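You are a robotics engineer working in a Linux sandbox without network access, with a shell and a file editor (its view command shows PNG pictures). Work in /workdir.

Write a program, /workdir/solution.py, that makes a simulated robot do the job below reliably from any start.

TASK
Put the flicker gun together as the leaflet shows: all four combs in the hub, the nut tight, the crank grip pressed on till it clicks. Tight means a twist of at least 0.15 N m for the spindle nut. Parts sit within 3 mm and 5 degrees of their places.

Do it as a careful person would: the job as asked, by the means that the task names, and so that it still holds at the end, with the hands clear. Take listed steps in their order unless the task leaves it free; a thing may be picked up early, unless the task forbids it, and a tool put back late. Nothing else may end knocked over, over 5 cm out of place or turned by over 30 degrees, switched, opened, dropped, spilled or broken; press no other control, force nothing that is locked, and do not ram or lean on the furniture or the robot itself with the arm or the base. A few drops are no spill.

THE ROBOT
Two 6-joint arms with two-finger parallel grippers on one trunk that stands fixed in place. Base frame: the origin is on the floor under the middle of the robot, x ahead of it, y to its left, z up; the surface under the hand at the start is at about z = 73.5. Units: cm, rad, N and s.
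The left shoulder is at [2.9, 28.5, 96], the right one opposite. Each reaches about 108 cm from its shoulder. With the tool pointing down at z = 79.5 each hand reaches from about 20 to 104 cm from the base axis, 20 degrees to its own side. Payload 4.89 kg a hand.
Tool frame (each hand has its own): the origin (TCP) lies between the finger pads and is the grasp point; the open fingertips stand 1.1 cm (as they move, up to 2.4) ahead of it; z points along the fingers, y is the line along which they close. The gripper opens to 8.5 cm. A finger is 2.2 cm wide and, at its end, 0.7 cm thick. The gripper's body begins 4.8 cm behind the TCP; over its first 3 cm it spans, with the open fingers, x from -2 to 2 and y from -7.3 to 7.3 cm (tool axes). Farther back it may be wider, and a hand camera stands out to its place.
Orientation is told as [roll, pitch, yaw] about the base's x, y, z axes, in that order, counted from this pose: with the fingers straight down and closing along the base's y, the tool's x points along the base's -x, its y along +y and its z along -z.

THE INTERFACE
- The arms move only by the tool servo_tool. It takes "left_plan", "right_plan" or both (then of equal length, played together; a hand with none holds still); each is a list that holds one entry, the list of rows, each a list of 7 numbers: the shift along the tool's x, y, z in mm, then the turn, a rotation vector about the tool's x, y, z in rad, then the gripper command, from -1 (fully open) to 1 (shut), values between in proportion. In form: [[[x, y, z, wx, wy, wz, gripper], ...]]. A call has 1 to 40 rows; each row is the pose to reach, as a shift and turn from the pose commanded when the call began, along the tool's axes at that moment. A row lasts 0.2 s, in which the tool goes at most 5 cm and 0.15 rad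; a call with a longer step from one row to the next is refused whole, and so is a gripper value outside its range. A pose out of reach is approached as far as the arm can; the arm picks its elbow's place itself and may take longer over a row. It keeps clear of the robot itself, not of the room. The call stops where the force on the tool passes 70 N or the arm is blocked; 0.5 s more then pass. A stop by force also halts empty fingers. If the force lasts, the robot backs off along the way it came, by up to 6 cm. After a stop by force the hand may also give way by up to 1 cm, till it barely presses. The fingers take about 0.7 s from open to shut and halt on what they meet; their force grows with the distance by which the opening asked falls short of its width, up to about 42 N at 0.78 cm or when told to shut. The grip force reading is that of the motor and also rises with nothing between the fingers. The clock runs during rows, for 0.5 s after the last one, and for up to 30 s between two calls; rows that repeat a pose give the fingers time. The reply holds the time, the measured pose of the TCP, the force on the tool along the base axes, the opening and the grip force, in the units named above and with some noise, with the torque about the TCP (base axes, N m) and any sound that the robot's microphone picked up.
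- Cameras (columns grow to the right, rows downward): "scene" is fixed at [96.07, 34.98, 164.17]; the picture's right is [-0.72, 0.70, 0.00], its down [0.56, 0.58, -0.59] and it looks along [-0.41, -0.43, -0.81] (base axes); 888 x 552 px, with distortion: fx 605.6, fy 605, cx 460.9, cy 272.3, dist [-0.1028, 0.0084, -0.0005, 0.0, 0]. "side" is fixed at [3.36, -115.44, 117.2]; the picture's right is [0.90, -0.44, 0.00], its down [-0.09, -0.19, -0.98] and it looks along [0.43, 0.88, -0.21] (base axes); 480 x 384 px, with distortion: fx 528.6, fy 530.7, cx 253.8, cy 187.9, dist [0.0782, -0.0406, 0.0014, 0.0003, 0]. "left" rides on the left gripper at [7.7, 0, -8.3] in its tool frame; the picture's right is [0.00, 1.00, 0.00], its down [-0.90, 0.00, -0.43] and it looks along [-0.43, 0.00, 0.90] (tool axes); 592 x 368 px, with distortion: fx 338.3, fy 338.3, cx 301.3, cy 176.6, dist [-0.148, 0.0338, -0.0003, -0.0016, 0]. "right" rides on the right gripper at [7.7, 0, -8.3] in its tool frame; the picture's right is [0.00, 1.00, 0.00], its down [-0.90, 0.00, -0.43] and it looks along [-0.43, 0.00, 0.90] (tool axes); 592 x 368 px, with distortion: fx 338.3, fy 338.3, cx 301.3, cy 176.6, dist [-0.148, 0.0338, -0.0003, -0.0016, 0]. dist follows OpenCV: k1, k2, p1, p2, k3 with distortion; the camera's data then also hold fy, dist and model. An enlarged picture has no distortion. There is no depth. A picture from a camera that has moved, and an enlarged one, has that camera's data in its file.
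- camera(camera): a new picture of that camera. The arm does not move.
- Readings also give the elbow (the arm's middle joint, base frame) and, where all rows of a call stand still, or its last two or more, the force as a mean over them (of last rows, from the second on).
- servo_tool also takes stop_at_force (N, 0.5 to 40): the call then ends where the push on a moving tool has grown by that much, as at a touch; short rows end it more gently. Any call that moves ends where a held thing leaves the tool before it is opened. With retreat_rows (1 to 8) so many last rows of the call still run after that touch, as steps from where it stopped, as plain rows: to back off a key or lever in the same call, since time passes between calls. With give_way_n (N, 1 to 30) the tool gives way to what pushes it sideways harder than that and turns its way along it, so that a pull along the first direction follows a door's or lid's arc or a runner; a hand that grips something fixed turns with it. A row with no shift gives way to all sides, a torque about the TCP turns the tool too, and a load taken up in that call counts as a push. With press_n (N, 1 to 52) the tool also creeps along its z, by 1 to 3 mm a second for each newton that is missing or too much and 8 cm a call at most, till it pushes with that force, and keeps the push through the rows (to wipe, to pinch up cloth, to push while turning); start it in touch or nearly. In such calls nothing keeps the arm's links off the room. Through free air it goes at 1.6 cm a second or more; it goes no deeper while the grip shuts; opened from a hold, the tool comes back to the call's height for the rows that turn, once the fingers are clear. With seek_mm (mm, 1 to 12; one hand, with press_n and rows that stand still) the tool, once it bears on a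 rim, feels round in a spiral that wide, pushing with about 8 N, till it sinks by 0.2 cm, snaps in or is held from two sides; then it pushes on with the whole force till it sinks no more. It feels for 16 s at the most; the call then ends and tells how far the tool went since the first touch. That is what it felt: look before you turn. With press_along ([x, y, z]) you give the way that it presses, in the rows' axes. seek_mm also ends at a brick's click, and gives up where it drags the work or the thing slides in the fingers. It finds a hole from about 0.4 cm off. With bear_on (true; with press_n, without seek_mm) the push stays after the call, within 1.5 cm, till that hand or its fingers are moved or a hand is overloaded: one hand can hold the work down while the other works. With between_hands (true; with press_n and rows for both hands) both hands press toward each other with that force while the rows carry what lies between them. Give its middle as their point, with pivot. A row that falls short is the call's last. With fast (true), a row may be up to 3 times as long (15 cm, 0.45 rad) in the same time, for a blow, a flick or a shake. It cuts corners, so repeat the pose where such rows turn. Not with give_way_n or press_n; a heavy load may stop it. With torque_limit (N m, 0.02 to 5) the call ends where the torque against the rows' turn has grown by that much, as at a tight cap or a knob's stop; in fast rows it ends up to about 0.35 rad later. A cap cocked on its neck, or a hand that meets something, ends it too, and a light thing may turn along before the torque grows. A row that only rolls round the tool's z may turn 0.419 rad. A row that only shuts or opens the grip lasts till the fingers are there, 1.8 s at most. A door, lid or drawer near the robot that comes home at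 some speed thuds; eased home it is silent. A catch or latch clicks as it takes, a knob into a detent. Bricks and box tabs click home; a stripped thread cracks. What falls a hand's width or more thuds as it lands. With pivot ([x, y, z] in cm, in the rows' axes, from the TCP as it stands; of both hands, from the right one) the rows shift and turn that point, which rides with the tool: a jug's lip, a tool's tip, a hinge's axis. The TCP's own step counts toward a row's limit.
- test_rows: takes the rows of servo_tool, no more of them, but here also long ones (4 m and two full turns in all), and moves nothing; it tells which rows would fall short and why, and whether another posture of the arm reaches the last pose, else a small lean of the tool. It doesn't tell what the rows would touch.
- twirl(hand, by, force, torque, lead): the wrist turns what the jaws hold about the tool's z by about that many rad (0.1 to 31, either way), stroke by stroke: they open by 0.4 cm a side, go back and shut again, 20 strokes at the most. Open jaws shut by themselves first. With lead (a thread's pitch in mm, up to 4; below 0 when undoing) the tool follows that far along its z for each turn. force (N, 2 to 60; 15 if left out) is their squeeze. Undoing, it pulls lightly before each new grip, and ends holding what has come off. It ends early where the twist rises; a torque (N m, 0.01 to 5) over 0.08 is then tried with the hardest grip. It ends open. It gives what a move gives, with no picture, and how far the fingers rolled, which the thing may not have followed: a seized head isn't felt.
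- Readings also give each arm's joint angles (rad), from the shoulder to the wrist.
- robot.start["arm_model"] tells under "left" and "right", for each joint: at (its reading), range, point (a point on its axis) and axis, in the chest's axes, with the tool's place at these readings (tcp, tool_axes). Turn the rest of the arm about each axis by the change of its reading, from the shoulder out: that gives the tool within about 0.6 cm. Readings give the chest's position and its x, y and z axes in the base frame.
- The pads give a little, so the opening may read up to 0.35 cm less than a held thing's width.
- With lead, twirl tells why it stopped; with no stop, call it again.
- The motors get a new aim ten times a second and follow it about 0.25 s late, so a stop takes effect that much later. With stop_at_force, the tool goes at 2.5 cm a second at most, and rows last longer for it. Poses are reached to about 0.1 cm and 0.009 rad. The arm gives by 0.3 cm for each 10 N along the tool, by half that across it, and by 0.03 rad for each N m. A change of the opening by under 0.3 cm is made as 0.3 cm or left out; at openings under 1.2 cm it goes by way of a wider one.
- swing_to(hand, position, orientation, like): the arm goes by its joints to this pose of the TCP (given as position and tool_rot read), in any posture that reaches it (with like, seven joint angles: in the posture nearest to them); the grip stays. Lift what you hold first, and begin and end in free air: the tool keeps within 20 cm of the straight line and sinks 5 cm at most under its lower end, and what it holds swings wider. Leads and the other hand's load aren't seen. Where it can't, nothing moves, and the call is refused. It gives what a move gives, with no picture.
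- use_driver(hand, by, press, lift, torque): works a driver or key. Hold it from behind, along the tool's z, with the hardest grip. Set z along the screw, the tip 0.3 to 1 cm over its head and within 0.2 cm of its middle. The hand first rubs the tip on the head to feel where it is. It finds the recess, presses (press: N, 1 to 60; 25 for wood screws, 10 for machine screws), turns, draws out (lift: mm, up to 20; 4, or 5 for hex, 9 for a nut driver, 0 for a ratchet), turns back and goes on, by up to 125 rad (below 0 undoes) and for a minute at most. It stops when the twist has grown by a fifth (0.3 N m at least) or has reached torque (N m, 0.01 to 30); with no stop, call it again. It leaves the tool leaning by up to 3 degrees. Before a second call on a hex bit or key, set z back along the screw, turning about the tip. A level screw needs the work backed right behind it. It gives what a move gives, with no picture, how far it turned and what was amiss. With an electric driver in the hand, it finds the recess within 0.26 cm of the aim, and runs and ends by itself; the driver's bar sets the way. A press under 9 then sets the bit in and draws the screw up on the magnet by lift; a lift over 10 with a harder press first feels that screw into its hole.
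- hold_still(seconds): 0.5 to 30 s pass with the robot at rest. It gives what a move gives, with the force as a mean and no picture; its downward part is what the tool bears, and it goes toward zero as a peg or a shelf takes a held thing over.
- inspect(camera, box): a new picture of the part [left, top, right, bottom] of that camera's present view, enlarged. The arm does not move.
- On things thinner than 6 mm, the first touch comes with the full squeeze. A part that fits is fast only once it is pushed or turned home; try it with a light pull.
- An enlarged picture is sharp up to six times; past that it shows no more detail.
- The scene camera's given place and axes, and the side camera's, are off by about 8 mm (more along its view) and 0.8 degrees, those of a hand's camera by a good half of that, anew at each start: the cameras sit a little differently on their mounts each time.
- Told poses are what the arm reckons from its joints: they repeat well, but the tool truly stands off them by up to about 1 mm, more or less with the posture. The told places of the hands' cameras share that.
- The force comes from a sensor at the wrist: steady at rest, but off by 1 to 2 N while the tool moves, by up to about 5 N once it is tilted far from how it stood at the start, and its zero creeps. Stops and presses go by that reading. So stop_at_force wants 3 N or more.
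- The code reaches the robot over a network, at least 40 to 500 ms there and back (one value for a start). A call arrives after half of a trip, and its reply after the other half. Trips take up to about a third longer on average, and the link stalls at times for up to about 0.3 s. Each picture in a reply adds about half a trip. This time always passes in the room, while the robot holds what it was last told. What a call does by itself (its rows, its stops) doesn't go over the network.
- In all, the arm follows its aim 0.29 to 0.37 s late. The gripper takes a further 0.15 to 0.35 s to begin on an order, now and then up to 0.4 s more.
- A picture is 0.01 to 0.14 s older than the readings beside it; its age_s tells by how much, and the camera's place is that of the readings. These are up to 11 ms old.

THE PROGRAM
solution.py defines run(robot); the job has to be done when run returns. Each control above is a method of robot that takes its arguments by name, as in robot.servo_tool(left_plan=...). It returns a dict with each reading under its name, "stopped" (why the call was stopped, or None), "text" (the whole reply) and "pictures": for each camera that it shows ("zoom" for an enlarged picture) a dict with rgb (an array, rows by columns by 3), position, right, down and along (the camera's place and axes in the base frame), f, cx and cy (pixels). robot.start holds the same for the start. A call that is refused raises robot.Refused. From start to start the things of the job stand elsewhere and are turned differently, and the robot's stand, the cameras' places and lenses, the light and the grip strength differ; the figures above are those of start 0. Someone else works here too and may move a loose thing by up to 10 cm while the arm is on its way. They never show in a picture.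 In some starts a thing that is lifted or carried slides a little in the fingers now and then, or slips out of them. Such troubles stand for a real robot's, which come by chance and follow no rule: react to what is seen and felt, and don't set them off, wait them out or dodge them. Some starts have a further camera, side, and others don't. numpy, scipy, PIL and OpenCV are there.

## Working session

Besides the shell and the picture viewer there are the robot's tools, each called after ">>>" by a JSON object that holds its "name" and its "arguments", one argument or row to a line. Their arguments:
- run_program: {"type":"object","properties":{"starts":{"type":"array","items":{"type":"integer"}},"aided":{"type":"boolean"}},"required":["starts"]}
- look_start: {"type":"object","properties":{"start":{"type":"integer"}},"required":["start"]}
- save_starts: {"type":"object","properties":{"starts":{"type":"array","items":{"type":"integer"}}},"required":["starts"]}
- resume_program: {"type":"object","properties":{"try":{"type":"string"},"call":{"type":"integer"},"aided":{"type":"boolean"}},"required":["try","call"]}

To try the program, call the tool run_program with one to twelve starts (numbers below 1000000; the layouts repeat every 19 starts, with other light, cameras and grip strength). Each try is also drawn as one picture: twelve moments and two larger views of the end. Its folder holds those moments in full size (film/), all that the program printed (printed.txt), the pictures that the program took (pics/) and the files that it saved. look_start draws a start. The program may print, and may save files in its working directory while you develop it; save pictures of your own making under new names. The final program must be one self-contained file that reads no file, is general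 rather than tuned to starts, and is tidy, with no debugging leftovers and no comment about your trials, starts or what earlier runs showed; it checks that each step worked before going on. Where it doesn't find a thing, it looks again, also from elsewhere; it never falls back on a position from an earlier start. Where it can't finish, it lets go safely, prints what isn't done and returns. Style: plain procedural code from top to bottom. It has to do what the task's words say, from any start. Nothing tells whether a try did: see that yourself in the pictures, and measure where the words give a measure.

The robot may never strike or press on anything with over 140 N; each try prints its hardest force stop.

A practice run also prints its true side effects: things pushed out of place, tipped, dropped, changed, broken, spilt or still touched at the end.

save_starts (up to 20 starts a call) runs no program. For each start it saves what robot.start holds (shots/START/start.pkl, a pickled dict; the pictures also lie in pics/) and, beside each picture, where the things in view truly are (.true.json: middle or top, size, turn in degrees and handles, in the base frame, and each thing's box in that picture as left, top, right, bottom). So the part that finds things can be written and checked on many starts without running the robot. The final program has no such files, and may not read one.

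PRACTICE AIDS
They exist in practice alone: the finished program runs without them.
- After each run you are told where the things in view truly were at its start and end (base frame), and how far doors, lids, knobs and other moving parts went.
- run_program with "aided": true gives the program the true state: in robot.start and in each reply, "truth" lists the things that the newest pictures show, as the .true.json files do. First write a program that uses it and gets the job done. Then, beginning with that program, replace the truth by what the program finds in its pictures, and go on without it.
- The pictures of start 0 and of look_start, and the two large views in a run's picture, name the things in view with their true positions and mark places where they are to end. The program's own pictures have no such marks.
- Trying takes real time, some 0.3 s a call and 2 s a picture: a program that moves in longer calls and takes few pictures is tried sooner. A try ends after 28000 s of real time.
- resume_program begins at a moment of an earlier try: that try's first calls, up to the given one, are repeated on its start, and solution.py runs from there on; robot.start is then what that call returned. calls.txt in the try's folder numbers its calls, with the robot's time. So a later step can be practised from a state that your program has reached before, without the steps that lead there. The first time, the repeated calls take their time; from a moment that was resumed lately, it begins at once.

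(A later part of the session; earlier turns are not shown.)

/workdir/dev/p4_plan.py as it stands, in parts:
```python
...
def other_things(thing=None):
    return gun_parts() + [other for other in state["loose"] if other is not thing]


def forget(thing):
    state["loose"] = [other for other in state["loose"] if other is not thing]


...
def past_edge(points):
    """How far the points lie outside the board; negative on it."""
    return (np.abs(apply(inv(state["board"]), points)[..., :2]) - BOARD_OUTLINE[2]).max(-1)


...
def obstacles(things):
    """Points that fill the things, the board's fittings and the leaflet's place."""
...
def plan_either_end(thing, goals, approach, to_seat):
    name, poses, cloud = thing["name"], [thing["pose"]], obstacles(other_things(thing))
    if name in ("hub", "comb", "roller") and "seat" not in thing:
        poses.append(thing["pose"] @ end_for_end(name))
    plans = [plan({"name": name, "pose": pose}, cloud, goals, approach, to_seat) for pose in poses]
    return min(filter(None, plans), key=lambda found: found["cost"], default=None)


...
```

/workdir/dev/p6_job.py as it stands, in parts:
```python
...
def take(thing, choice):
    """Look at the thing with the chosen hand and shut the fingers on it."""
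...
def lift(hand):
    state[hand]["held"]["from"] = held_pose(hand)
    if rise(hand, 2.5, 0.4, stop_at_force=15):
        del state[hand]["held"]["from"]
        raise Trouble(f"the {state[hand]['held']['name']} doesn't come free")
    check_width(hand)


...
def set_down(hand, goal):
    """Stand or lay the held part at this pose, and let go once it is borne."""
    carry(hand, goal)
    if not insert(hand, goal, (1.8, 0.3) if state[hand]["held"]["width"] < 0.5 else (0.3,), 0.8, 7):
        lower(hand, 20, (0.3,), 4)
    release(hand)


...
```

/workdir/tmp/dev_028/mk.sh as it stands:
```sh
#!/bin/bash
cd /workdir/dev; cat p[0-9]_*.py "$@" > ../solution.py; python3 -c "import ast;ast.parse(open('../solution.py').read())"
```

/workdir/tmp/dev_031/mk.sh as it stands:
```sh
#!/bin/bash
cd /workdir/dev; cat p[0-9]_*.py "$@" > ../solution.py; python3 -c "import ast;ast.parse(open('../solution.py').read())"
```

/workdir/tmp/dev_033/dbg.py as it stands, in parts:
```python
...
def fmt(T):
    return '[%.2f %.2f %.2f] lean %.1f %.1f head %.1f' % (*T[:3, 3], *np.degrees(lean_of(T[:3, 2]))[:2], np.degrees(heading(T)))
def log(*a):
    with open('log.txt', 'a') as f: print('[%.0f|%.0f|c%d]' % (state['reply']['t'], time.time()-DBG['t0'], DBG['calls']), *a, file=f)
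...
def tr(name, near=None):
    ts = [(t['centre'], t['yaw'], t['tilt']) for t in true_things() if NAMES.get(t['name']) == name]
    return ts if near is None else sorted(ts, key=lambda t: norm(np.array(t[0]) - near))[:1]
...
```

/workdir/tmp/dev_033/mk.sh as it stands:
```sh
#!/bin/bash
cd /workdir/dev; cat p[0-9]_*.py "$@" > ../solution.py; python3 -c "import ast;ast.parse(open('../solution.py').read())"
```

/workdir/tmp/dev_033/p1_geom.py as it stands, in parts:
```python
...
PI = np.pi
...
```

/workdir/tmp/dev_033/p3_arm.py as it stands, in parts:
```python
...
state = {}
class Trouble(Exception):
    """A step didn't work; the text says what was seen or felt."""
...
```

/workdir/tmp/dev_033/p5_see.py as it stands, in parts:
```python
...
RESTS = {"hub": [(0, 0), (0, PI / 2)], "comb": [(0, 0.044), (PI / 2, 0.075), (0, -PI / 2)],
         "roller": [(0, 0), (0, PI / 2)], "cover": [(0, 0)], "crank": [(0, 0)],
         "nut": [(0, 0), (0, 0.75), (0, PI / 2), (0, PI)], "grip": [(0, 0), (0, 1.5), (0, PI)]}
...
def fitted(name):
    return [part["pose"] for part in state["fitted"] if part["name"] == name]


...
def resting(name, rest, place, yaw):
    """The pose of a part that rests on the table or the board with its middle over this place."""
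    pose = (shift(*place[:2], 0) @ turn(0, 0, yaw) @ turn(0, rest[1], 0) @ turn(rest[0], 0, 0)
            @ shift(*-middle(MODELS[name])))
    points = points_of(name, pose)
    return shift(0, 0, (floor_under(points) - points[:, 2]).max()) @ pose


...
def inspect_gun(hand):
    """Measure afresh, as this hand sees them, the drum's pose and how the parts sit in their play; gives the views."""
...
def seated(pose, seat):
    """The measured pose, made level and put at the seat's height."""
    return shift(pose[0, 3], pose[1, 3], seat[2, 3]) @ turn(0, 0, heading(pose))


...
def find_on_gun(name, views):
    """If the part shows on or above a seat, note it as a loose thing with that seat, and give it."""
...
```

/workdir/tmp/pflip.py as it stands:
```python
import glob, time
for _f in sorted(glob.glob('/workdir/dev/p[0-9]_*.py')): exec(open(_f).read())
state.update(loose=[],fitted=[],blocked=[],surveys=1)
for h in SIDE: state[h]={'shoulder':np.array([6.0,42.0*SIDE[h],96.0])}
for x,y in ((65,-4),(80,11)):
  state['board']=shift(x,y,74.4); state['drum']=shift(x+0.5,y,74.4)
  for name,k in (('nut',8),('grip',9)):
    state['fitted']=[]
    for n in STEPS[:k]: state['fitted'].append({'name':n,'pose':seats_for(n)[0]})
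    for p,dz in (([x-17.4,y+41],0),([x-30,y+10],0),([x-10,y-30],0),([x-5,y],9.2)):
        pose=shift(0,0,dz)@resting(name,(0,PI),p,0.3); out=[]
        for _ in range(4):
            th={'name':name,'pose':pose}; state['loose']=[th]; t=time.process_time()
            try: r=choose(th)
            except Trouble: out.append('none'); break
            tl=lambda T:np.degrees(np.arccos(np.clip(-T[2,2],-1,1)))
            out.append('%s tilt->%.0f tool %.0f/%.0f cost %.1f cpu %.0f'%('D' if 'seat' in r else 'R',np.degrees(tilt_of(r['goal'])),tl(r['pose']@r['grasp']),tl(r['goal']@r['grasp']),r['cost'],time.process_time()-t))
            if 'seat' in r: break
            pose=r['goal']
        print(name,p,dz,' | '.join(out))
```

```bash
cd /workdir; awk '$2>740 && $2<800' runs/033_start173/calls.txt | head -30; cat > dev/res.py <<'EOF'

@wrapped
def w_assemble(inner, name):
    if name == 'comb' and len(fitted('comb')) < 3:
        thing = find_on_gun('comb', inspect_gun(state['looked_with'])); forget(thing)
        state['fitted'].append({'name': name, 'pose': seated(inv(state['drum']) @ thing['pose'], thing['seat'])}); return True
    return inner(name)
ATTEMPTS = 4
EOF
dev/mk.sh dbg.py res.py; python3 tmp/pflip.py > tmp/pflip_after2.txt;  diff <(sed 's/cpu [0-9]*//g' tmp/pflip_after.txt) <(sed 's/cpu [0-9]*//g' tmp/pflip_after2.txt); python3 tmp/psweep.py 0 45
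```

```text
321 754.1 s servo_tool
322 758.3 s servo_tool
323 759.5 s servo_tool
324 759.6 s inspect
325 763.5 s servo_tool
326 764.5 s servo_tool
327 764.7 s inspect
328 769.9 s servo_tool
329 771.8 s servo_tool
330 772.0 s inspect
331 774.5 s servo_tool
332 774.6 s inspect
333 776.9 s servo_tool
334 777.1 s inspect
335 781.0 s servo_tool
336 781.1 s inspect
337 783.4 s servo_tool
338 783.6 s inspect
339 786.0 s servo_tool
340 786.2 s inspect
341 790.9 s servo_tool
342 793.6 s servo_tool
343 793.8 s inspect
344 796.3 s servo_tool
345 796.4 s inspect
346 798.7 s servo_tool
347 798.9 s inspect
nut [3.8 9.8] 80 0.75 none
nut [ 1 21 22  1]
grip [9.8 6.9] 67 1.5 none
grip [-13.1  -6.6] 72 1.5 none
grip [ 2 38  5]
```

>>> {"name": "resume_program", "arguments": {
  "try": "033_start173",
  "call": 324,
  "aided": true
}}

```text
start 173: the program ran to its end; ended at 2090 s after 492 calls; force stops 0; side effects: none; picture: runs/034_start173/film.png
truly, at the start (base frame, cm): slotted hub middle [58.7, -11.5, 78.6], turned -48.0 degrees; spring comb middle [67.0, -11.8, 78.5], turned -90.0 degrees; spring comb middle [67.0, -23.8, 78.5], turned -90.0 degrees; spring comb middle [74.5, -11.8, 78.5], turned -90.0 degrees; spring comb middle [74.5, -23.8, 78.5], turned -90.0 degrees; flick roller middle [56.0, -21.0, 78.6], turned -90.0 degrees; side cover middle [70.8, 45.0, 76.0], turned 15.0 degrees; crank middle [49.3, 49.1, 75.5], turned -139.0 degrees; spindle nut middle [54.5, 24.7, 75.2], turned -144.0 degrees; crank grip middle [45.4, -27.9, 75.2], turned -124.0 degrees; gun drum middle [63.9, 8.4, 81.1], turned -90.0 degrees; flicker gun work board middle [65.0, 11.0, 74.9], turned -90.0 degrees; leaflet middle [95.4, 12.1, 86.8], turned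 -91.0 degrees
truly, at the end (base frame, cm): slotted hub middle [65.5, 11.1, 78.9], turned 2.0 degrees; spring comb middle [65.7, 7.3, 78.9], turned -88.0 degrees; spring comb middle [61.7, 10.9, 78.9], turned -178.0 degrees; spring comb middle [65.4, 14.8, 78.9], turned 92.0 degrees; spring comb middle [69.3, 11.2, 78.9], turned 2.0 degrees; flick roller middle [59.4, 14.6, 78.9], turned -16.0 degrees; side cover middle [63.9, 11.2, 84.1], turned -90.0 degrees; crank middle [68.4, 11.1, 86.1], turned 0.0 degrees; spindle nut middle [65.5, 11.1, 87.6], turned 58.0 degrees; crank grip middle [71.7, 11.1, 88.5], turned 158.0 degrees
While fitting the comb: the comb is no longer where it was seen.
The flicker gun is put together.
```

```bash
cd /workdir; awk '/== roller/{exit} {print}' runs/034_start173/log.txt | cut -c1-230 | grep -v "again\|inspect_gun" | tail -75
```

```text
[760|456|c2] == hub
[793|474|c22]    find_gun gun q 0.57 change [0.67 -0.00 0.27] lean 0.0 -0.0 head 0.0 v008
[793|475|c22]    find_gun gun q 0.55 change [0.72 -0.02 0.20] lean 0.0 -0.0 head -0.1 v008
[816|488|c31] calibrated left [-0.17  0.35  1.17] [-0.18 -0.46 -0.07] drum [65.51 11.10 74.41] lean -0.0 0.0 head 0.4 [([63.9, 8.5, 81.1], -90.0, 0)]
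[851|505|c43] calibrated right [-0.1   0.3   0.66] [-0.63 -0.54 -0.07] drum [65.51 11.05 74.41] lean -0.0 0.0 head -0.3 [([63.9, 8.5, 81.1], -90.0, 0)]
[859|511|c47]    measured hub q 0.80 [0.04 -0.02 -0.00] lean 0.1 -0.1 head 1.8 [([65.6, 11.0, 78.9], 1.0, 0)]
[859|511|c47]    survey board q 0.64 change [0.94 -0.49 0.00] lean -0.0 -0.0 head 0.0 v009
[876|521|c54]    search cover q 0.91 at [73.4 42.7 75.3] centre [70.79 45.08 76.02] tilt 5 true [([70.8, 45.0, 76.0], 15.0, 5)] v021
[890|529|c60]    search grip q 0.86 at [ 45.4 -27.8  76. ] centre [ 45.41 -27.94  75.32] tilt 98 true [([45.4, -27.9, 75.2], -124.0, 97)] v023
[896|533|c64]    search roller q 0.89 at [ 56.1 -22.4  78.6] centre [ 56.02 -20.99  78.63] tilt 0 true [([56.0, -21.0, 78.6], -90.0, 0)] v025
[910|542|c71]    search nut q 0.82 at [54.7 25.2 75.2] centre [54.55 24.7  75.19] tilt 2 true [([54.5, 24.7, 75.2], -144.0, 0)] v027
[924|550|c76]    search comb q 0.28 at [ 67.  -11.9  78.5] centre [ 66.98 -10.69  76.48] tilt 7 true [([55.8, -16.7, 77.0], 141.0, 90)] v029
[932|555|c80]    search comb q 0.27 at [ 67.  -23.9  78.5] centre [ 66.25 -22.7   78.65] tilt 15 true [([55.8, -16.7, 77.0], 141.0, 90)] v031
[939|560|c84]    search comb q 0.24 at [ 74.5 -11.9  78.5] centre [ 74.3  -11.17  76.8 ] tilt 18 true [([55.8, -16.7, 77.0], 141.0, 90)] v033
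[946|565|c88]    search comb q 0.28 at [ 74.5 -23.9  78.5] centre [ 74.66 -23.78  75.72] tilt 22 true [([55.8, -16.7, 77.0], 141.0, 90)] v035
[955|573|c92]    search comb q 0.70 at [ 56.4 -16.   78.5] centre [ 55.82 -16.69  77.11] tilt 90 true [([55.8, -16.7, 77.0], 141.0, 90)] v037
[969|583|c97]    search comb q 0.36 at [48.4 48.6 78.5] centre [44.53 48.79 78.81] tilt 26 true [([65.5, 14.8, 78.9], 90.0, 0)] v039
[983|593|c102]    search comb q 0.39 at [ 31.5 -61.7  77.6] centre [ 33.16 -65.11  76.5 ] tilt 8 true [([55.8, -16.7, 77.0], 141.0, 90)] v041
[994|603|c106]    search comb q 0.49 at [ 54.2 -61.4  77.6] centre [ 50.81 -63.11  77.86] tilt 90 true [([55.8, -16.7, 77.0], 141.0, 90)] v043
[1004|612|c110]    search comb q 0.32 at [ 71.7 -61.5  77.6] centre [ 68.33 -64.13  75.97] tilt 86 true [([55.8, -16.7, 77.0], 141.0, 90)] v045
[1014|621|c114]    search comb q 0.47 at [ 49.1 -61.   77.6] centre [ 50.58 -65.98  77.15] tilt 35 true [([55.8, -16.7, 77.0], 141.0, 90)] v047
[1030|633|c119]    search comb q 0.44 at [40.   1.5 77.6] centre [46.31  2.21 74.64] tilt 50 true [([65.6, 7.2, 78.9], -90.0, 1)] v049
[1045|645|c124]    search comb q 0.37 at [ 69.  -59.7  77.6] centre [ 72.75 -65.72  71.01] tilt 93 true [([55.8, -16.7, 77.0], 141.0, 90)] v051
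[1072|669|c131]    search crank q 0.79 at [48.9 48.9 75.5] centre [49.3  49.19 75.45] tilt 1 true [([49.3, 49.1, 75.5], -139.0, 0)] v053
[1072|669|c131] surveyed board [64.94 11.01 74.43] lean -0.0 -0.0 head 0.0 missing ['comb']
[1089|679|c137]    measured comb q 0.66 [-0.02 0.02 0.00] lean 0.4 0.3 head -0.9 [([69.3, 11.1, 78.9], 0.0, 1)]
[1089|679|c137]    measured comb q 0.64 [-0.00 0.03 -0.00] lean -0.1 -0.0 head -1.0 [([65.5, 14.8, 78.9], 90.0, 0)]
[1089|681|c137]    measured comb q 0.73 [-0.03 -0.00 0.02] lean -0.2 0.6 head -1.1 [([65.6, 7.2, 78.9], -90.0, 1)]
[1098|688|c141]    measured comb q 0.64 [-0.04 0.06 0.01] lean 0.0 0.5 head -2.2 [([69.3, 11.1, 78.9], 0.0, 1)]
[1098|688|c141]    measured comb q 0.66 [-0.00 0.06 0.00] lean 0.0 0.0 head -2.0 [([65.5, 14.8, 78.9], 90.0, 0)]
[1108|698|c145]    measured comb q 0.61 [-0.02 0.01 0.01] lean 0.2 0.3 head -1.3 [([69.3, 11.1, 78.9], 0.0, 1)]
[1108|698|c145] == comb
[1108|699|c145]    plan RELAY [39.90 -2.21 73.55] lean -1.3 2.2 head 30.0 right comb cost 5.9 grasp [1.75 0.00 8.28] lean 0.0 -30.9 head 0.0 | pick tilt 62 str 64.7 roll 0.15 | put tilt 28 str 32.7 roll 0.09 cpu 0.6
[1122|707|c149]    take comb q 0.22 change [0.49 -0.03 -0.46] lean 0.5 -4.1 head 7.3 v061
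[1122|707|c149] TROUBLE the comb is no longer where it was seen < take<place_part<install<assemble<run
[1153|728|c168]    find_gun gun q 0.70 change [-0.00 -0.02 -0.03] lean 0.0 0.0 head 0.2 v067
[1153|729|c168]    find_gun gun q 0.60 change [-0.01 -0.02 -0.03] lean 0.0 0.0 head 0.1 v067
[1172|743|c174]    survey board q 0.59 change [0.15 0.00 -0.00] lean -0.0 0.0 head 0.0 v070
[1195|757|c182]    search cover q 0.92 at [73.6 44.5 75.3] centre [70.81 45.07 76.02] tilt 5 true [([70.8, 45.0, 76.0], 15.0, 5)] v074
[1208|765|c188]    search grip q 0.90 at [ 45.3 -27.7  76. ] centre [ 45.42 -27.92  75.28] tilt 98 true [([45.4, -27.9, 75.2], -124.0, 97)] v076
[1217|771|c192]    search roller q 0.88 at [ 57.3 -20.4  78.6] centre [ 56.02 -20.99  78.63] tilt 0 true [([56.0, -21.0, 78.6], -90.0, 0)] v078
[1232|781|c199]    search nut q 0.82 at [54.6 25.  75.2] centre [54.55 24.7  75.2 ] tilt 3 true [([54.5, 24.7, 75.2], -144.0, 0)] v080
[1245|791|c204]    search comb q 0.25 at [ 67.1 -11.9  78.5] centre [ 66.34 -10.74  78.24] tilt 17 true [([55.8, -16.7, 77.0], 141.0, 90)] v082
[1254|798|c208]    search comb q 0.24 at [ 67.1 -23.9  78.5] centre [ 65.93 -22.45  77.4 ] tilt 19 true [([55.8, -16.7, 77.0], 141.0, 90)] v084
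[1264|806|c212]    search comb q 0.31 at [ 74.6 -11.9  78.5] centre [ 74.82 -10.87  75.89] tilt 16 true [([55.8, -16.7, 77.0], 141.0, 90)] v086
[1274|813|c216]    search comb q 0.28 at [ 74.6 -23.9  78.5] centre [ 74.33 -22.67  76.25] tilt 13 true [([55.8, -16.7, 77.0], 141.0, 90)] v088
[1288|826|c221]    search comb q 0.43 at [47.  47.5 78.5] centre [47.34 35.41 71.65] tilt 89 true [([65.5, 14.8, 78.9], 90.0, 0)] v090
[1303|838|c226]    search comb q 0.74 at [ 57.1 -13.6  78.5] centre [ 55.83 -16.69  77.08] tilt 90 true [([55.8, -16.7, 77.0], 141.0, 90)] v092
[1341|878|c233]    search crank q 0.73 at [50.3 49.8 75.5] centre [49.29 49.17 75.52] tilt 1 true [([49.3, 49.1, 75.5], -139.0, 0)] v094
[1341|878|c233] surveyed board [65.09 11.02 74.40] lean -0.0 0.0 head 0.0 missing []
[1341|878|c233]    plan RELAY [44.10 0.21 73.51] lean 1.3 -2.2 head -150.0 right comb cost 6.6 grasp [3.24 -0.00 7.40] lean 0.0 46.4 head 180.0 | pick tilt 43 str 64.7 roll -0.45 | put tilt 49 str 28.4 roll 0.08 cpu 0.3
[1356|887|c240]    take comb q 0.68 change [-0.00 0.01 -0.04] lean -0.1 -0.3 head -0.2 v096
[1366|893|c244]    take comb q 0.55 change [-0.01 0.02 0.05] lean 0.0 0.1 head -0.6 v097
[1375|898|c249]    lower False [ 57.47 -14.05  78.02] F [ 0.6 -2.5  1.6] w 1.96
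[1386|912|c256]    hold q 0.49 [-0.62 0.01 0.26] lean 0.1 5.7 head -0.1 w 0.2 believed [42.19 -0.92 93.6 ] [([42.3, -0.8, 93.6], -150.0, 172)] v099 cpu 2
[1402|927|c259]    lower True [0.07 0.00 0.04] lean -0.0 -0.2 head -0.2 F [1.2 0.2 0.4] w 0.2
[1406|930|c261]    plan direct left comb cost 2.0 grasp [2.96 0.00 9.05] lean 0.0 -5.2 head 0.0 | pick tilt 3 str 45.8 roll 1.99 | put tilt 5 str 55.2 roll 2.83 cpu 0.2
[1430|947|c270]    take comb q 0.69 change [-0.13 0.06 0.00] lean -0.1 -0.1 head 0.7 v103
[1440|952|c274]    take comb q 0.72 change [-0.02 -0.00 0.00] lean 0.2 0.1 head -0.1 v104
[1447|956|c277]    lower False [41.41 -1.52 82.46] F [-0.3  0.  -0.4] w 1.99
[1456|966|c283]    hold q 0.66 [0.08 -0.05 -0.01] lean -0.2 -0.6 head 0.1 w 0.2 believed [61.71 10.86 93.73] [([61.7, 10.8, 93.7], -178.0, 180)] v106 cpu 1
[1456|968|c284]    check_seat gun q 0.67 change [-0.03 -0.03 -0.00] lean -0.0 0.0 head 0.0 v107
[1478|999|c292]    lower True [-0.01 -0.02 0.00] lean 0.2 0.1 head 0.1 F [-1.2 -0.4 -0.2] w 0.2
[1491|1011|c299]    measured comb q 0.55 [-0.02 -0.01 0.01] lean 0.1 0.2 head 1.0 [([61.7, 10.8, 78.9], -178.0, 179)]
```

```bash
cd /workdir; cat > dev/spinedev.py <<'EOF'

RNG = np.random.default_rng()
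def some_place():
    grid = np.mgrid[45:85, -50:10, 0:1].reshape(3, -1).T
    room = cKDTree(obstacles(other_things())[:, :2]).query(grid[:, :2])[0]
    ok = grid[(room > 6) & (room < 10) & (np.abs(past_edge(grid)) > 5.5)]
    return ok[RNG.integers(len(ok))]
def lay_on_spine():
    thing = [t for t in state['loose'] if t['name'] == 'comb' and abs(t['pose'][2, 2]) > 0.9][-1]
    for _ in range(30):
        place, yaw = some_place(), RNG.uniform(0, 2 * PI)
        choice = plan_either_end(thing, [resting('comb', RESTS['comb'][2], place, yaw + k * 0.2) for k in range(3)], 5, False)
        if choice: break
    else: raise Trouble('setup: no plan')
    take(thing, choice); lift(choice['hand']); set_down(choice['hand'], choice['goal'])
    state['loose'].append({'name': 'comb', 'pose': choice['goal']}); log('LAID', fmt(choice['goal']), tr('comb', choice['goal'][:3, 3]))
TODO = [1, 2, 3]
@wrapped
def w_install(inner, name):
    if name == 'comb' and TODO:
        while TODO:
            log('SETUP', TODO.pop(0)); lay_on_spine()
        raise Trouble('setup done')
    return inner(name)
@wrapped
def w_assemble(inner, name):
    return name in ('hub', 'comb') and inner(name)
ATTEMPTS = 6
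EOF
dev/mk.sh dbg.py spinedev.py
```

```text
(no output)
```

>>> {"name": "run_program", "arguments": {
  "starts": [180,181,182,183,184,185],
  "aided": true
}}

```text
start 180: the program ran to its end; ended at 1460 s after 554 calls; force stops 0; side effects: none; picture: runs/035_start180/film.png
truly, at the start (base frame, cm): slotted hub middle [45.6, -30.7, 76.0], turned 92.0 degrees; spring comb middle [72.0, -11.8, 78.5], turned -90.0 degrees; spring comb middle [72.0, -23.8, 78.5], turned -90.0 degrees; spring comb middle [79.5, -11.8, 78.5], turned -90.0 degrees; spring comb middle [79.5, -23.8, 78.5], turned -90.0 degrees; flick roller middle [61.0, -21.0, 78.6], turned -90.0 degrees; side cover middle [78.9, 46.8, 75.9], turned -55.0 degrees; crank middle [51.9, 39.3, 75.5], turned -11.0 degrees; spindle nut middle [61.2, 27.0, 75.2], turned 103.0 degrees; crank grip middle [59.1, -6.9, 75.8], turned 34.0 degrees; gun drum middle [68.9, 8.4, 81.1], turned -90.0 degrees
truly, at the end (base frame, cm): slotted hub middle [70.5, 11.0, 78.9], turned -178.0 degrees; spring comb middle [70.7, 7.2, 78.9], turned -88.0 degrees; spring comb middle [66.7, 10.8, 78.9], turned -176.0 degrees; spring comb middle [74.2, 11.1, 78.9], turned 2.0 degrees; spring comb middle [70.4, 14.8, 78.9], turned 91.0 degrees; flick roller middle [61.0, -21.0, 78.6], turned -90.0 degrees; side cover middle [78.9, 46.8, 75.9], turned -55.0 degrees; crank middle [51.9, 39.3, 75.5], turned -11.0 degrees; spindle nut middle [61.2, 27.0, 75.2], turned 103.0 degrees; crank grip middle [59.1, -6.9, 75.8], turned 34.0 degrees
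While fitting the comb: setup done.
Not fitted: roller, cover, crank, nut, grip.

start 181: the program ran to its end; ended at 1240 s after 505 calls; force stops 0; side effects: none; picture: runs/035_start181/film.png
truly, at the start (base frame, cm): slotted hub middle [46.6, -6.8, 77.7], turned -68.0 degrees; spring comb middle [72.0, -21.8, 78.5], turned -90.0 degrees; spring comb middle [72.0, -33.8, 78.5], turned -90.0 degrees; spring comb middle [79.5, -21.8, 78.5], turned -90.0 degrees; spring comb middle [79.5, -33.8, 78.5], turned -90.0 degrees; flick roller middle [61.0, -31.0, 78.6], turned -90.0 degrees; side cover middle [76.5, 29.2, 76.0], turned -1.0 degrees; crank middle [57.6, 24.7, 75.9], turned -3.0 degrees; spindle nut middle [47.6, 19.2, 74.3], turned 32.0 degrees; crank grip middle [59.1, -24.7, 75.8], turned 18.0 degrees; gun drum middle [68.9, -1.6, 81.1], turned -90.0 degrees; flicker gun work board middle [70.0, 1.0, 74.9], turned -90.0 degrees; leaflet middle [99.7, 8.0, 86.8], turned -91.0 degrees
truly, at the end (base frame, cm): slotted hub middle [70.5, 1.1, 78.9], turned -90.0 degrees; spring comb middle [74.3, 1.1, 78.9], turned -1.0 degrees; spring comb middle [66.8, 1.2, 78.9], turned 180.0 degrees; spring comb middle [70.5, 4.9, 78.9], turned 90.0 degrees; spring comb middle [70.6, -2.7, 78.9], turned -90.0 degrees; flick roller middle [61.0, -31.0, 78.6], turned -90.0 degrees; side cover middle [76.5, 29.2, 76.0], turned -1.0 degrees; crank middle [57.6, 24.7, 75.9], turned -3.0 degrees; spindle nut middle [47.6, 19.2, 74.3], turned 32.0 degrees; crank grip middle [59.1, -24.7, 75.8], turned 18.0 degrees
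While fitting the comb: setup done.
Not fitted: roller, cover, crank, nut, grip.

start 182: the program ran to its end; ended at 1462 s after 629 calls; force stops 0; side effects: none; picture: runs/035_start182/film.png
truly, at the start (base frame, cm): slotted hub middle [40.0, -10.2, 77.7], turned -24.0 degrees; spring comb middle [67.0, -21.8, 78.5], turned -90.0 degrees; spring comb middle [67.0, -33.8, 78.5], turned -90.0 degrees; spring comb middle [74.5, -21.8, 78.5], turned -90.0 degrees; spring comb middle [74.5, -33.8, 78.5], turned -90.0 degrees; flick roller middle [56.0, -31.0, 78.6], turned -90.0 degrees; side cover middle [69.1, 30.3, 76.0], turned 135.0 degrees; crank middle [50.3, 36.5, 75.5], turned 6.0 degrees; spindle nut middle [50.7, 6.5, 75.2], turned -165.0 degrees; crank grip middle [62.1, -56.1, 75.0], turned -112.0 degrees; gun drum middle [63.9, -1.6, 81.1], turned -90.0 degrees; flicker gun work board middle [65.0, 1.0, 74.9], turned -90.0 degrees
truly, at the end (base frame, cm): slotted hub middle [65.5, 1.0, 78.9], turned -1.0 degrees; spring comb middle [69.3, 1.0, 78.9], turned 0.0 degrees; spring comb middle [61.7, 1.1, 78.9], turned 180.0 degrees; spring comb middle [65.4, -2.7, 78.9], turned -92.0 degrees; spring comb middle [65.6, 4.8, 78.9], turned 89.0 degrees; flick roller middle [56.0, -31.0, 78.6], turned -90.0 degrees; side cover middle [69.1, 30.3, 76.0], turned 135.0 degrees; crank middle [50.3, 36.5, 75.5], turned 6.0 degrees; spindle nut middle [50.7, 6.5, 75.2], turned -165.0 degrees; crank grip middle [62.1, -56.1, 75.0], turned -112.0 degrees
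While fitting the comb: setup done.
While fitting the comb: the comb is no longer where it was seen.
Not fitted: roller, cover, crank, nut, grip.

start 183: the program ran to its end; ended at 1289 s after 484 calls; force stops 0; side effects: none; picture: runs/035_start183/film.png
truly, at the start (base frame, cm): slotted hub middle [51.6, -26.2, 78.6], turned -103.0 degrees; spring comb middle [67.0, -26.8, 78.5], turned -90.0 degrees; spring comb middle [67.0, -38.8, 78.5], turned -90.0 degrees; spring comb middle [74.5, -26.8, 78.5], turned -90.0 degrees; spring comb middle [74.5, -38.8, 78.5], turned -90.0 degrees; flick roller middle [56.0, -36.0, 78.6], turned -90.0 degrees; side cover middle [65.6, 24.3, 76.0], turned 118.0 degrees; crank middle [43.3, 12.5, 74.6], turned -112.0 degrees; spindle nut middle [49.4, 23.2, 75.2], turned -60.0 degrees; crank grip middle [55.8, -55.9, 74.9], turned 94.0 degrees; gun drum middle [63.9, -6.6, 81.1], turned -90.0 degrees; flicker gun work board middle [65.0, -4.0, 74.9], turned -90.0 degrees
truly, at the end (base frame, cm): slotted hub middle [65.4, -4.1, 78.9], turned -90.0 degrees; spring comb middle [69.2, -4.0, 78.9], turned 0.0 degrees; spring comb middle [65.4, -0.3, 78.9], turned 91.0 degrees; spring comb middle [65.4, -7.8, 78.9], turned -89.0 degrees; spring comb middle [61.7, -4.1, 78.9], turned -179.0 degrees; flick roller middle [56.0, -36.0, 78.6], turned -90.0 degrees; side cover middle [65.6, 24.3, 76.0], turned 118.0 degrees; crank middle [43.3, 12.5, 74.6], turned -112.0 degrees; spindle nut middle [49.4, 23.2, 75.2], turned -60.0 degrees; crank grip middle [55.8, -55.9, 74.9], turned 94.0 degrees
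While fitting the comb: setup done.
Not fitted: roller, cover, crank, nut, grip.

start 184: the program ran to its end; ended at 1315 s after 562 calls; force stops 0; side effects: none; picture: runs/035_start184/film.png
truly, at the start (base frame, cm): slotted hub middle [66.2, -46.1, 76.0], turned 167.0 degrees; spring comb middle [77.0, -16.8, 78.5], turned -90.0 degrees; spring comb middle [77.0, -28.8, 78.5], turned -90.0 degrees; spring comb middle [84.5, -16.9, 78.5], turned -90.0 degrees; spring comb middle [84.5, -28.9, 78.5], turned -90.0 degrees; flick roller middle [66.0, -26.0, 78.6], turned -90.0 degrees; side cover middle [77.8, 32.9, 76.0], turned 20.0 degrees; crank middle [55.6, 31.7, 75.3], turned -18.0 degrees; spindle nut middle [63.4, 29.7, 75.2], turned -168.0 degrees; crank grip middle [62.9, -33.2, 75.8], turned -105.0 degrees; gun drum middle [73.9, 3.4, 81.1], turned -90.0 degrees; flicker gun work board middle [75.0, 6.0, 74.9], turned -90.0 degrees
truly, at the end (base frame, cm): slotted hub middle [75.5, 6.1, 78.9], turned -90.0 degrees; spring comb middle [75.6, 2.3, 78.9], turned -88.0 degrees; spring comb middle [71.7, 6.1, 78.9], turned -180.0 degrees; spring comb middle [79.2, 6.1, 78.9], turned 2.0 degrees; spring comb middle [75.5, 9.9, 78.9], turned 90.0 degrees; flick roller middle [66.0, -26.0, 78.6], turned -90.0 degrees; side cover middle [77.9, 32.9, 76.0], turned 20.0 degrees; crank middle [55.6, 31.7, 75.3], turned -18.0 degrees; spindle nut middle [63.4, 29.7, 75.2], turned -168.0 degrees; crank grip middle [62.9, -33.2, 75.8], turned -105.0 degrees
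While fitting the comb: setup done.
Not fitted: roller, cover, crank, nut, grip.

start 185: the program ran to its end; ended at 1271 s after 520 calls; force stops 0; side effects: none; picture: runs/035_start185/film.png
truly, at the start (base frame, cm): slotted hub middle [50.1, -19.0, 76.0], turned -118.0 degrees; spring comb middle [77.0, -31.8, 78.5], turned -90.0 degrees; spring comb middle [77.0, -43.8, 78.5], turned -90.0 degrees; spring comb middle [84.5, -31.9, 78.5], turned -90.0 degrees; spring comb middle [84.5, -43.9, 78.5], turned -90.0 degrees; flick roller middle [66.0, -41.0, 78.6], turned -90.0 degrees; side cover middle [70.5, 24.6, 76.0], turned 91.0 degrees; crank middle [54.9, 22.5, 75.2], turned 26.0 degrees; spindle nut middle [62.4, 12.7, 75.2], turned -80.0 degrees; crank grip middle [57.9, -50.5, 75.8], turned -118.0 degrees
truly, at the end (base frame, cm): slotted hub middle [75.5, -9.1, 78.9], turned -179.0 degrees; spring comb middle [75.5, -5.3, 78.9], turned 91.0 degrees; spring comb middle [79.3, -8.9, 78.9], turned 1.0 degrees; spring comb middle [75.5, -12.8, 78.9], turned -89.0 degrees; spring comb middle [71.6, -9.1, 78.9], turned -179.0 degrees; flick roller middle [66.0, -41.0, 78.6], turned -90.0 degrees; side cover middle [70.5, 24.6, 76.0], turned 92.0 degrees; crank middle [54.9, 22.5, 75.2], turned 26.0 degrees; spindle nut middle [62.4, 12.7, 75.2], turned -80.0 degrees; crank grip middle [57.9, -50.5, 75.8], turned -118.0 degrees
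While fitting the comb: setup done.
Not fitted: roller, cover, crank, nut, grip.
```

```bash
cd /workdir; for s in 180 181 182 183 184 185; do echo "--- $s"; awk '/setup done/{f=1} f' runs/035_start$s/log.txt | grep -E "plan|TROUBLE|hold q|square" | sed 's/believed.*//; s/cpu.*//; s/RELAY [^a-z]*lean[^a-z]*head[^a-z]*/RELAY /' | cut -c1-170; done | head -120
```

```text
--- 180
[619|535|c252] TROUBLE setup done < assemble<run
[885|745|c344]    plan RELAY right comb cost 6.1 grasp [5.17 0.00 8.67] lean 0.0 56.7 head 0.0 | pick tilt 34 str 50.3 roll 0.25 | put tilt 59 str 76.3 roll -0.16 
[936|773|c364]    hold q 0.83 [0.50 -0.04 -0.01] lean 0.1 -3.6 head 0.0 w 0.2 
[962|789|c373]    plan direct left comb cost 0.6 grasp [2.50 0.00 7.76] lean 0.0 5.2 head 0.0 | pick tilt 8 str 44.3 roll -1.53 | put tilt 5 str 58.6 roll -1.75 
[1022|822|c396]    hold q 0.62 [0.02 -0.01 0.01] lean -0.2 -0.2 head -0.0 w 0.2 
[1067|859|c410]    plan RELAY right comb cost 3.7 grasp [3.24 0.00 7.40] lean 0.0 46.4 head 0.0 | pick tilt 43 str 57.3 roll 1.48 | put tilt 49 str 70.9 roll -0.08 
[1140|900|c436]    hold q 0.79 [1.22 -0.06 -0.53] lean 0.0 -10.5 head -0.0 w 0.2 
[1166|916|c445]    plan direct left comb cost 0.9 grasp [2.40 0.00 8.46] lean 0.0 -0.0 head 0.0 | pick tilt 3 str 45.4 roll -1.32 | put tilt 0 str 64.8 roll -0.28 
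[1225|949|c467]    hold q 0.76 [0.04 0.04 -0.00] lean 0.2 -0.3 head -0.0 w 0.2 
[1264|984|c483]    plan direct right comb cost 1.0 grasp [2.40 0.00 8.46] lean 0.0 -0.0 head 0.0 | pick tilt 3 str 61.7 roll 1.79 | put tilt 0 str 71.0 roll 2.02 
[1323|1019|c505]    hold q 0.74 [0.04 -0.05 -0.22] lean 0.1 -0.3 head -0.0 w 0.2 
[1356|1050|c518]    plan direct right comb cost 8.6 grasp [4.61 -0.00 9.21] lean 0.0 30.9 head 180.0 | pick tilt 58 str 42.1 roll -2.38 | put tilt 31 str 59.4 roll 0.54 
[1410|1081|c537]    hold q 0.65 [-0.25 0.02 -0.28] lean -0.2 1.8 head 0.2 w 0.2 
--- 181
[486|449|c203] TROUBLE setup done < assemble<run
[732|669|c295]    plan direct right comb cost 7.2 grasp [4.61 0.00 9.21] lean 0.0 30.9 head 0.0 | pick tilt 59 str 57.7 roll -1.71 | put tilt 31 str 52.8 roll -2.67 
[783|699|c315]    hold q 0.65 [-0.03 -0.02 0.28] lean -0.1 0.3 head 0.0 w 0.2 
[822|733|c332]    plan direct right comb cost 0.9 grasp [2.40 0.00 8.46] lean 0.0 -0.0 head 0.0 | pick tilt 2 str 58.3 roll 1.65 | put tilt 0 str 70.6 roll 0.41 
[856|754|c349]    hold q 0.77 [0.06 0.05 -0.08] lean 0.4 -0.5 head -0.0 w 0.2 
[888|783|c362]    plan RELAY right comb cost 3.8 grasp [3.24 0.00 7.40] lean 0.0 46.4 head 0.0 | pick tilt 43 str 57.7 roll -2.62 | put tilt 49 str 68.8 roll 0.03 
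[937|810|c383]    hold q 0.68 [-0.35 -0.00 0.38] lean 0.0 3.3 head 0.0 w 0.2 
[960|826|c392]    plan direct left comb cost 0.6 grasp [2.50 0.00 7.76] lean 0.0 5.2 head 0.0 | pick tilt 8 str 47.7 roll -1.05 | put tilt 5 str 63.0 roll -1.88 
[1008|855|c413]    hold q 0.78 [0.05 -0.05 -0.26] lean -0.3 -0.4 head 0.0 w 0.2 
[1045|885|c429]    plan RELAY right comb cost 3.6 grasp [3.17 0.00 7.47] lean 0.0 41.3 head 0.0 | pick tilt 49 str 37.5 roll 0.39 | put tilt 44 str 66.7 roll 0.03 
[1125|931|c459]    hold q 0.67 [-0.19 -0.01 0.34] lean -0.0 1.7 head -0.0 w 0.2 
[1147|946|c468]    plan direct left comb cost 0.9 grasp [2.40 0.00 8.46] lean 0.0 -0.0 head 0.0 | pick tilt 3 str 47.2 roll -1.09 | put tilt 0 str 68.3 roll 1.14 
[1198|976|c489]    hold q 0.74 [0.04 0.02 -0.23] lean 0.2 -0.3 head 0.0 w 0.2 
--- 182
[475|443|c213] TROUBLE setup done < assemble<run
[706|656|c305]    plan direct right comb cost 7.8 grasp [4.61 0.00 9.21] lean 0.0 30.9 head 0.0 | pick tilt 59 str 54.7 roll -1.48 | put tilt 31 str 49.2 roll -2.62 
[750|688|c325]    hold q 0.52 [0.00 0.05 -0.14] lean 0.2 0.0 head -0.0 w 0.2 
[787|720|c340]    plan direct right comb cost 0.9 grasp [2.40 0.00 8.46] lean 0.0 -0.0 head 0.0 | pick tilt 3 str 53.6 roll 1.65 | put tilt 0 str 66.5 roll 0.40 
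[820|741|c356]    hold q 0.75 [0.03 0.02 -0.01] lean -0.1 -0.3 head 0.0 w 0.2 
[854|770|c372]    plan RELAY right comb cost 3.6 grasp [3.17 0.00 7.47] lean 0.0 41.3 head 0.0 | pick tilt 49 str 29.8 roll -0.08 | put tilt 44 str 51.1 roll -0.03 
[893|793|c391]    hold q 0.66 [-0.25 0.02 0.28] lean 0.0 2.4 head -0.0 w 0.2 
[915|809|c400]    plan direct right comb cost 0.9 grasp [2.40 0.00 8.46] lean 0.0 -0.0 head 0.0 | pick tilt 3 str 32.6 roll -0.06 | put tilt 0 str 65.6 roll -1.09 
[925|814|c405] TROUBLE the comb is no longer where it was seen < take<place_part<install<assemble
[1189|995|c505]    plan RELAY right comb cost 3.6 grasp [3.17 0.00 7.47] lean 0.0 41.3 head 0.0 | pick tilt 49 str 35.6 roll 0.42 | put tilt 44 str 61.1 roll 0.01 
[1233|1021|c525]    hold q 0.66 [-0.23 0.00 0.24] lean 0.0 2.1 head 0.0 w 0.2 
[1255|1036|c534]    plan direct right comb cost 0.9 grasp [2.40 0.00 8.46] lean 0.0 -0.0 head 0.0 | pick tilt 3 str 42.6 roll 0.01 | put tilt 0 str 65.7 roll -1.07 
[1287|1057|c553]    hold q 0.73 [0.07 0.02 0.05] lean 0.1 -0.5 head 0.0 w 0.2 
[1319|1089|c569]    plan RELAY right spine cost 8.5 grasp [0.00 -2.64 4.61] lean 49.3 0.0 head -90.0 | pick tilt 42 str 28.0 roll 1.77 | put tilt 49 str 54.0 roll 0.37 
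[1362|1118|c588]    hold q 0.73 [-0.02 -0.16 -0.17] lean 0.0 0.6 head 2.6 w 0.82 
[1379|1130|c593]    plan direct right comb cost 0.9 grasp [2.40 0.00 8.46] lean 0.0 -0.0 head 0.0 | pick tilt 3 str 40.3 roll -0.80 | put tilt 0 str 61.0 roll 1.99 
[1416|1152|c611]    hold q 0.70 [0.02 -0.01 -0.07] lean -0.2 -0.2 head 0.0 w 0.2 
--- 183
[541|481|c210] TROUBLE setup done < assemble<run
[832|729|c315]    plan direct left comb cost 8.7 grasp [4.61 -0.00 9.21] lean 0.0 30.9 head 180.0 | pick tilt 59 str 45.1 roll -2.57 | put tilt 31 str 51.1 roll -0.55 
[892|765|c338]    hold q 0.60 [-0.25 0.06 -0.09] lean 0.3 1.9 head -0.1 w 0.2 
[928|801|c350]    plan direct right comb cost 0.5 grasp [2.50 0.00 7.76] lean 0.0 5.2 head 0.0 | pick tilt 7 str 51.4 roll 1.56 | put tilt 5 str 65.7 roll 0.34 
[984|836|c372]    hold q 0.72 [0.02 -0.03 -0.22] lean -0.1 -0.2 head 0.0 w 0.2 
[1018|868|c384]    plan direct right comb cost 5.4 grasp [3.90 0.00 8.84] lean 0.0 30.9 head 0.0 | pick tilt 59 str 51.7 roll -2.58 | put tilt 31 str 52.0 roll 1.69 
[1072|901|c404]    hold q 0.55 [0.03 0.02 0.01] lean 0.1 -0.2 head -0.0 w 0.2 
[1109|939|c420]    plan RELAY right comb cost 6.8 grasp [3.31 -0.00 7.32] lean 0.0 51.6 head 180.0 | pick tilt 38 str 39.5 roll 1.23 | put tilt 54 str 25.9 roll 0.03 
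[1155|967|c439]    hold q 0.64 [0.13 0.01 0.06] lean -0.1 -1.2 head 0.0 w 0.2 
[1176|981|c444]    plan direct left comb cost 1.6 grasp [2.40 0.00 8.46] lean 0.0 -0.0 head 0.0 | pick tilt 3 str 47.7 roll 1.92 | put tilt 0 str 62.5 roll -2.03 
[1237|1019|c467]    hold q 0.73 [0.04 0.01 -0.15] lean 0.1 -0.4 head -0.0 w 0.2 
--- 184
[495|480|c213] TROUBLE setup done < assemble<run
[750|704|c311]    plan direct right comb cost 1.0 grasp [2.40 0.00 8.46] lean 0.0 -0.0 head 0.0 | pick tilt 2 str 64.6 roll 1.71 | put tilt 0 str 72.2 roll 1.94 
[787|727|c328]    hold q 0.71 [0.04 0.04 -0.01] lean -0.1 -0.4 head -0.0 w 0.21 
[817|751|c339]    plan direct left comb cost 1.1 grasp [3.10 0.00 9.06] lean 0.0 -0.0 head 0.0 | pick tilt 1 str 70.4 roll 1.19 | put tilt 0 str 70.6 roll 1.15 
[876|786|c366]    plan RELAY right comb cost 5.0 grasp [4.41 0.00 8.36] lean 0.0 56.7 head 0.0 | pick tilt 33 str 38.7 roll -0.09 | put tilt 59 str 74.9 roll -0.31 
[927|817|c389]    hold q 0.82 [0.19 0.04 -0.07] lean -0.0 -1.4 head -0.1 w 0.21 
[950|833|c398]    plan direct left comb cost 0.9 grasp [2.40 0.00 8.46] lean 0.0 -0.0 head 0.0 | pick tilt 3 str 49.7 roll -1.83 | put tilt 0 str 71.4 roll -0.33 
[1004|864|c420]    hold q 0.82 [0.04 -0.04 -0.22] lean -0.1 -0.3 head 0.0 w 0.21 
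[1026|884|c429] > square_up   twist 2.5
[1049|916|c446]    plan direct right comb cost 9.2 grasp [4.61 -0.00 9.21] lean 0.0 30.9 head 180.0 | pick tilt 59 str 62.5 roll -0.38 | put tilt 31 str 59.2 roll 0.44 
[1109|949|c471]    hold q 0.50 [-0.20 -0.05 0.26] lean -0.1 1.5 head 0.0 w 0.21 
[1130|972|c480] > square_up   twist 2.5
[1149|992|c493]    plan RELAY right comb cost 3.7 grasp [3.24 0.00 7.40] lean 0.0 46.4 head 0.0 | pick tilt 44 str 19.4 roll -1.39 | put tilt 49 str 72.6 roll 0.01 
[1190|1016|c512]    hold q 0.80 [1.21 0.05 -0.55] lean -0.1 -10.4 head -0.1 w 0.21 
[1213|1031|c521]    plan direct left comb cost 0.9 grasp [2.40 0.00 8.46] lean 0.0 -0.0 head 0.0 | pick tilt 3 str 50.8 roll -1.04 | put tilt 0 str 66.3 roll -1.83 
[1266|1064|c544]    hold q 0.74 [0.05 -0.03 -0.14] lean 0.1 -0.4 head -0.1 w 0.21 
--- 185
[492|466|c210] TROUBLE setup done < assemble<run
[777|717|c319]    plan direct right comb cost 0.5 grasp [2.50 0.00 7.76] lean 0.0 5.2 head 0.0 | pick tilt 8 str 60.9 roll 1.46 | put tilt 5 str 69.5 roll -1.24 
[819|742|c338]    hold q 0.70 [0.02 -0.02 -0.14] lean -0.2 -0.1 head -0.0 w 0.2 
[859|771|c355]    plan direct right comb cost 8.6 grasp [4.61 -0.00 9.21] lean 0.0 30.9 head 180.0 | pick tilt 59 str 51.7 roll 0.17 | put tilt 31 str 50.5 roll 0.29 
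[902|795|c374]    hold q 0.60 [-0.14 -0.03 -0.08] lean -0.1 1.0 head 0.1 w 0.2 
[933|824|c385]    plan RELAY right comb cost 4.0 grasp [3.31 0.00 7.32] lean 0.0 51.6 head 0.0 | pick tilt 38 str 46.2 roll -2.90 | put tilt 54 str 75.3 roll 0.00 
[977|849|c404]    hold q 0.76 [0.95 0.00 -0.45] lean -0.2 -8.2 head -0.0 w 0.2 
[998|863|c411]    plan direct left comb cost 1.2 grasp [2.40 0.00 8.46] lean 0.0 -0.0 head 0.0 | pick tilt 3 str 51.5 roll -1.03 | put tilt 0 str 78.5 roll 1.03 
[1046|895|c432]    hold q 0.76 [0.04 0.05 -0.17] lean -0.1 -0.4 head 0.0 w 0.2 
[1074|919|c443]    plan RELAY right comb cost 3.9 grasp [3.24 0.00 7.40] lean 0.0 46.4 head 0.0 | pick tilt 44 str 53.1 roll 2.96 | put tilt 49 str 73.3 roll 0.00 
[1161|963|c475]    hold q 0.79 [1.18 0.00 -0.46] lean -0.1 -10.1 head -0.0 w 0.2 
[1184|978|c484]    plan direct left comb cost 1.2 grasp [2.82 0.00 9.04] lean 0.0 -10.3 head 0.0 | pick tilt 8 str 50.4 roll -1.09 | put tilt 10 str 75.9 roll -0.50 
[1232|1008|c507]    hold q 0.80 [0.05 0.09 -0.12] lean 0.3 -0.3 head -0.0 w 0.2 
```

```bash
cd /workdir; for d in runs/0{1[5-9],2[0-9],3[0-4]}_start*; do f=$d/printed.txt; [ -f $f ] || continue; s=$(grep -E "slipped|don't hold" $f | sed 's/While fitting the //; s/:.*//' | tr '\n' ' '); [ -n "$s" ] && echo "$(basename $d) | $s| $(tail -1 $f | cut -c1-60) | $(wc -l < $f)"; done
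```

```text
018_start50 | hub hub | The flicker gun is put together. | 3
018_start54 | comb crank | The flicker gun is put together. | 4
018_start55 | comb comb crank crank nut nut | The flicker gun is put together. | 12
018_start60 | hub comb grip | The flicker gun is put together. | 5
019_start65 | crank | The flicker gun is put together. | 3
019_start67 | hub | The flicker gun is put together. | 2
019_start69 | hub comb | The flicker gun is put together. | 3
019_start70 | nut | The flicker gun is put together. | 2
019_start71 | nut nut nut | The flicker gun is put together. | 5
023_start12 | hub | The flicker gun is put together. | 2
023_start74 | nut | The flicker gun is put together. | 3
024_start100 | roller | Not fitted: roller, cover, crank, nut, grip. | 5
025_start100 | comb | Not fitted: roller, cover, crank, nut, grip. | 6
025_start103 | comb comb | Not fitted: crank, nut, grip. | 7
025_start104 | hub | Not fitted: nut, grip. | 3
025_start95 | hub | Not fitted: comb, comb, comb, comb, roller, cover, crank, nu | 2
026_start113 | cover | The flicker gun is put together. | 2
026_start116 | hub | The flicker gun is put together. | 2
027_start118 | crank | The flicker gun is put together. | 2
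027_start124 | comb comb cover cover | The flicker gun is put together. | 5
027_start125 | roller | The flicker gun is put together. | 2
028_start133 | comb cover cover grip | The flicker gun is put together. | 5
028_start135 | comb | The flicker gun is put together. | 2
028_start137 | comb | The flicker gun is put together. | 2
028_start138 | hub | Not fitted: hub, comb, comb, comb, comb, roller, cover, cran | 13
028_start142 | comb | The flicker gun is put together. | 2
028_start143 | crank | The flicker gun is put together. | 2
030_start148 | comb crank crank | The flicker gun is put together. | 4
030_start150 | comb cover | The flicker gun is put together. | 3
030_start153 | nut | Not fitted: nut, grip. | 13
030_start154 | roller roller cover | The flicker gun is put together. | 4
030_start155 | nut nut | The flicker gun is put together. | 4
031_start153 | comb cover crank nut | The flicker gun is put together. | 6
031_start156 | comb grip | The flicker gun is put together. | 5
031_start161 | nut | The flicker gun is put together. | 4
031_start162 | hub | The flicker gun is put together. | 3
031_start167 | nut | Not fitted: nut, grip. | 13
033_start173 | comb | Not fitted: comb, roller, cover, crank, nut, grip. | 13
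033_start178 | crank | The flicker gun is put together. | 2
```

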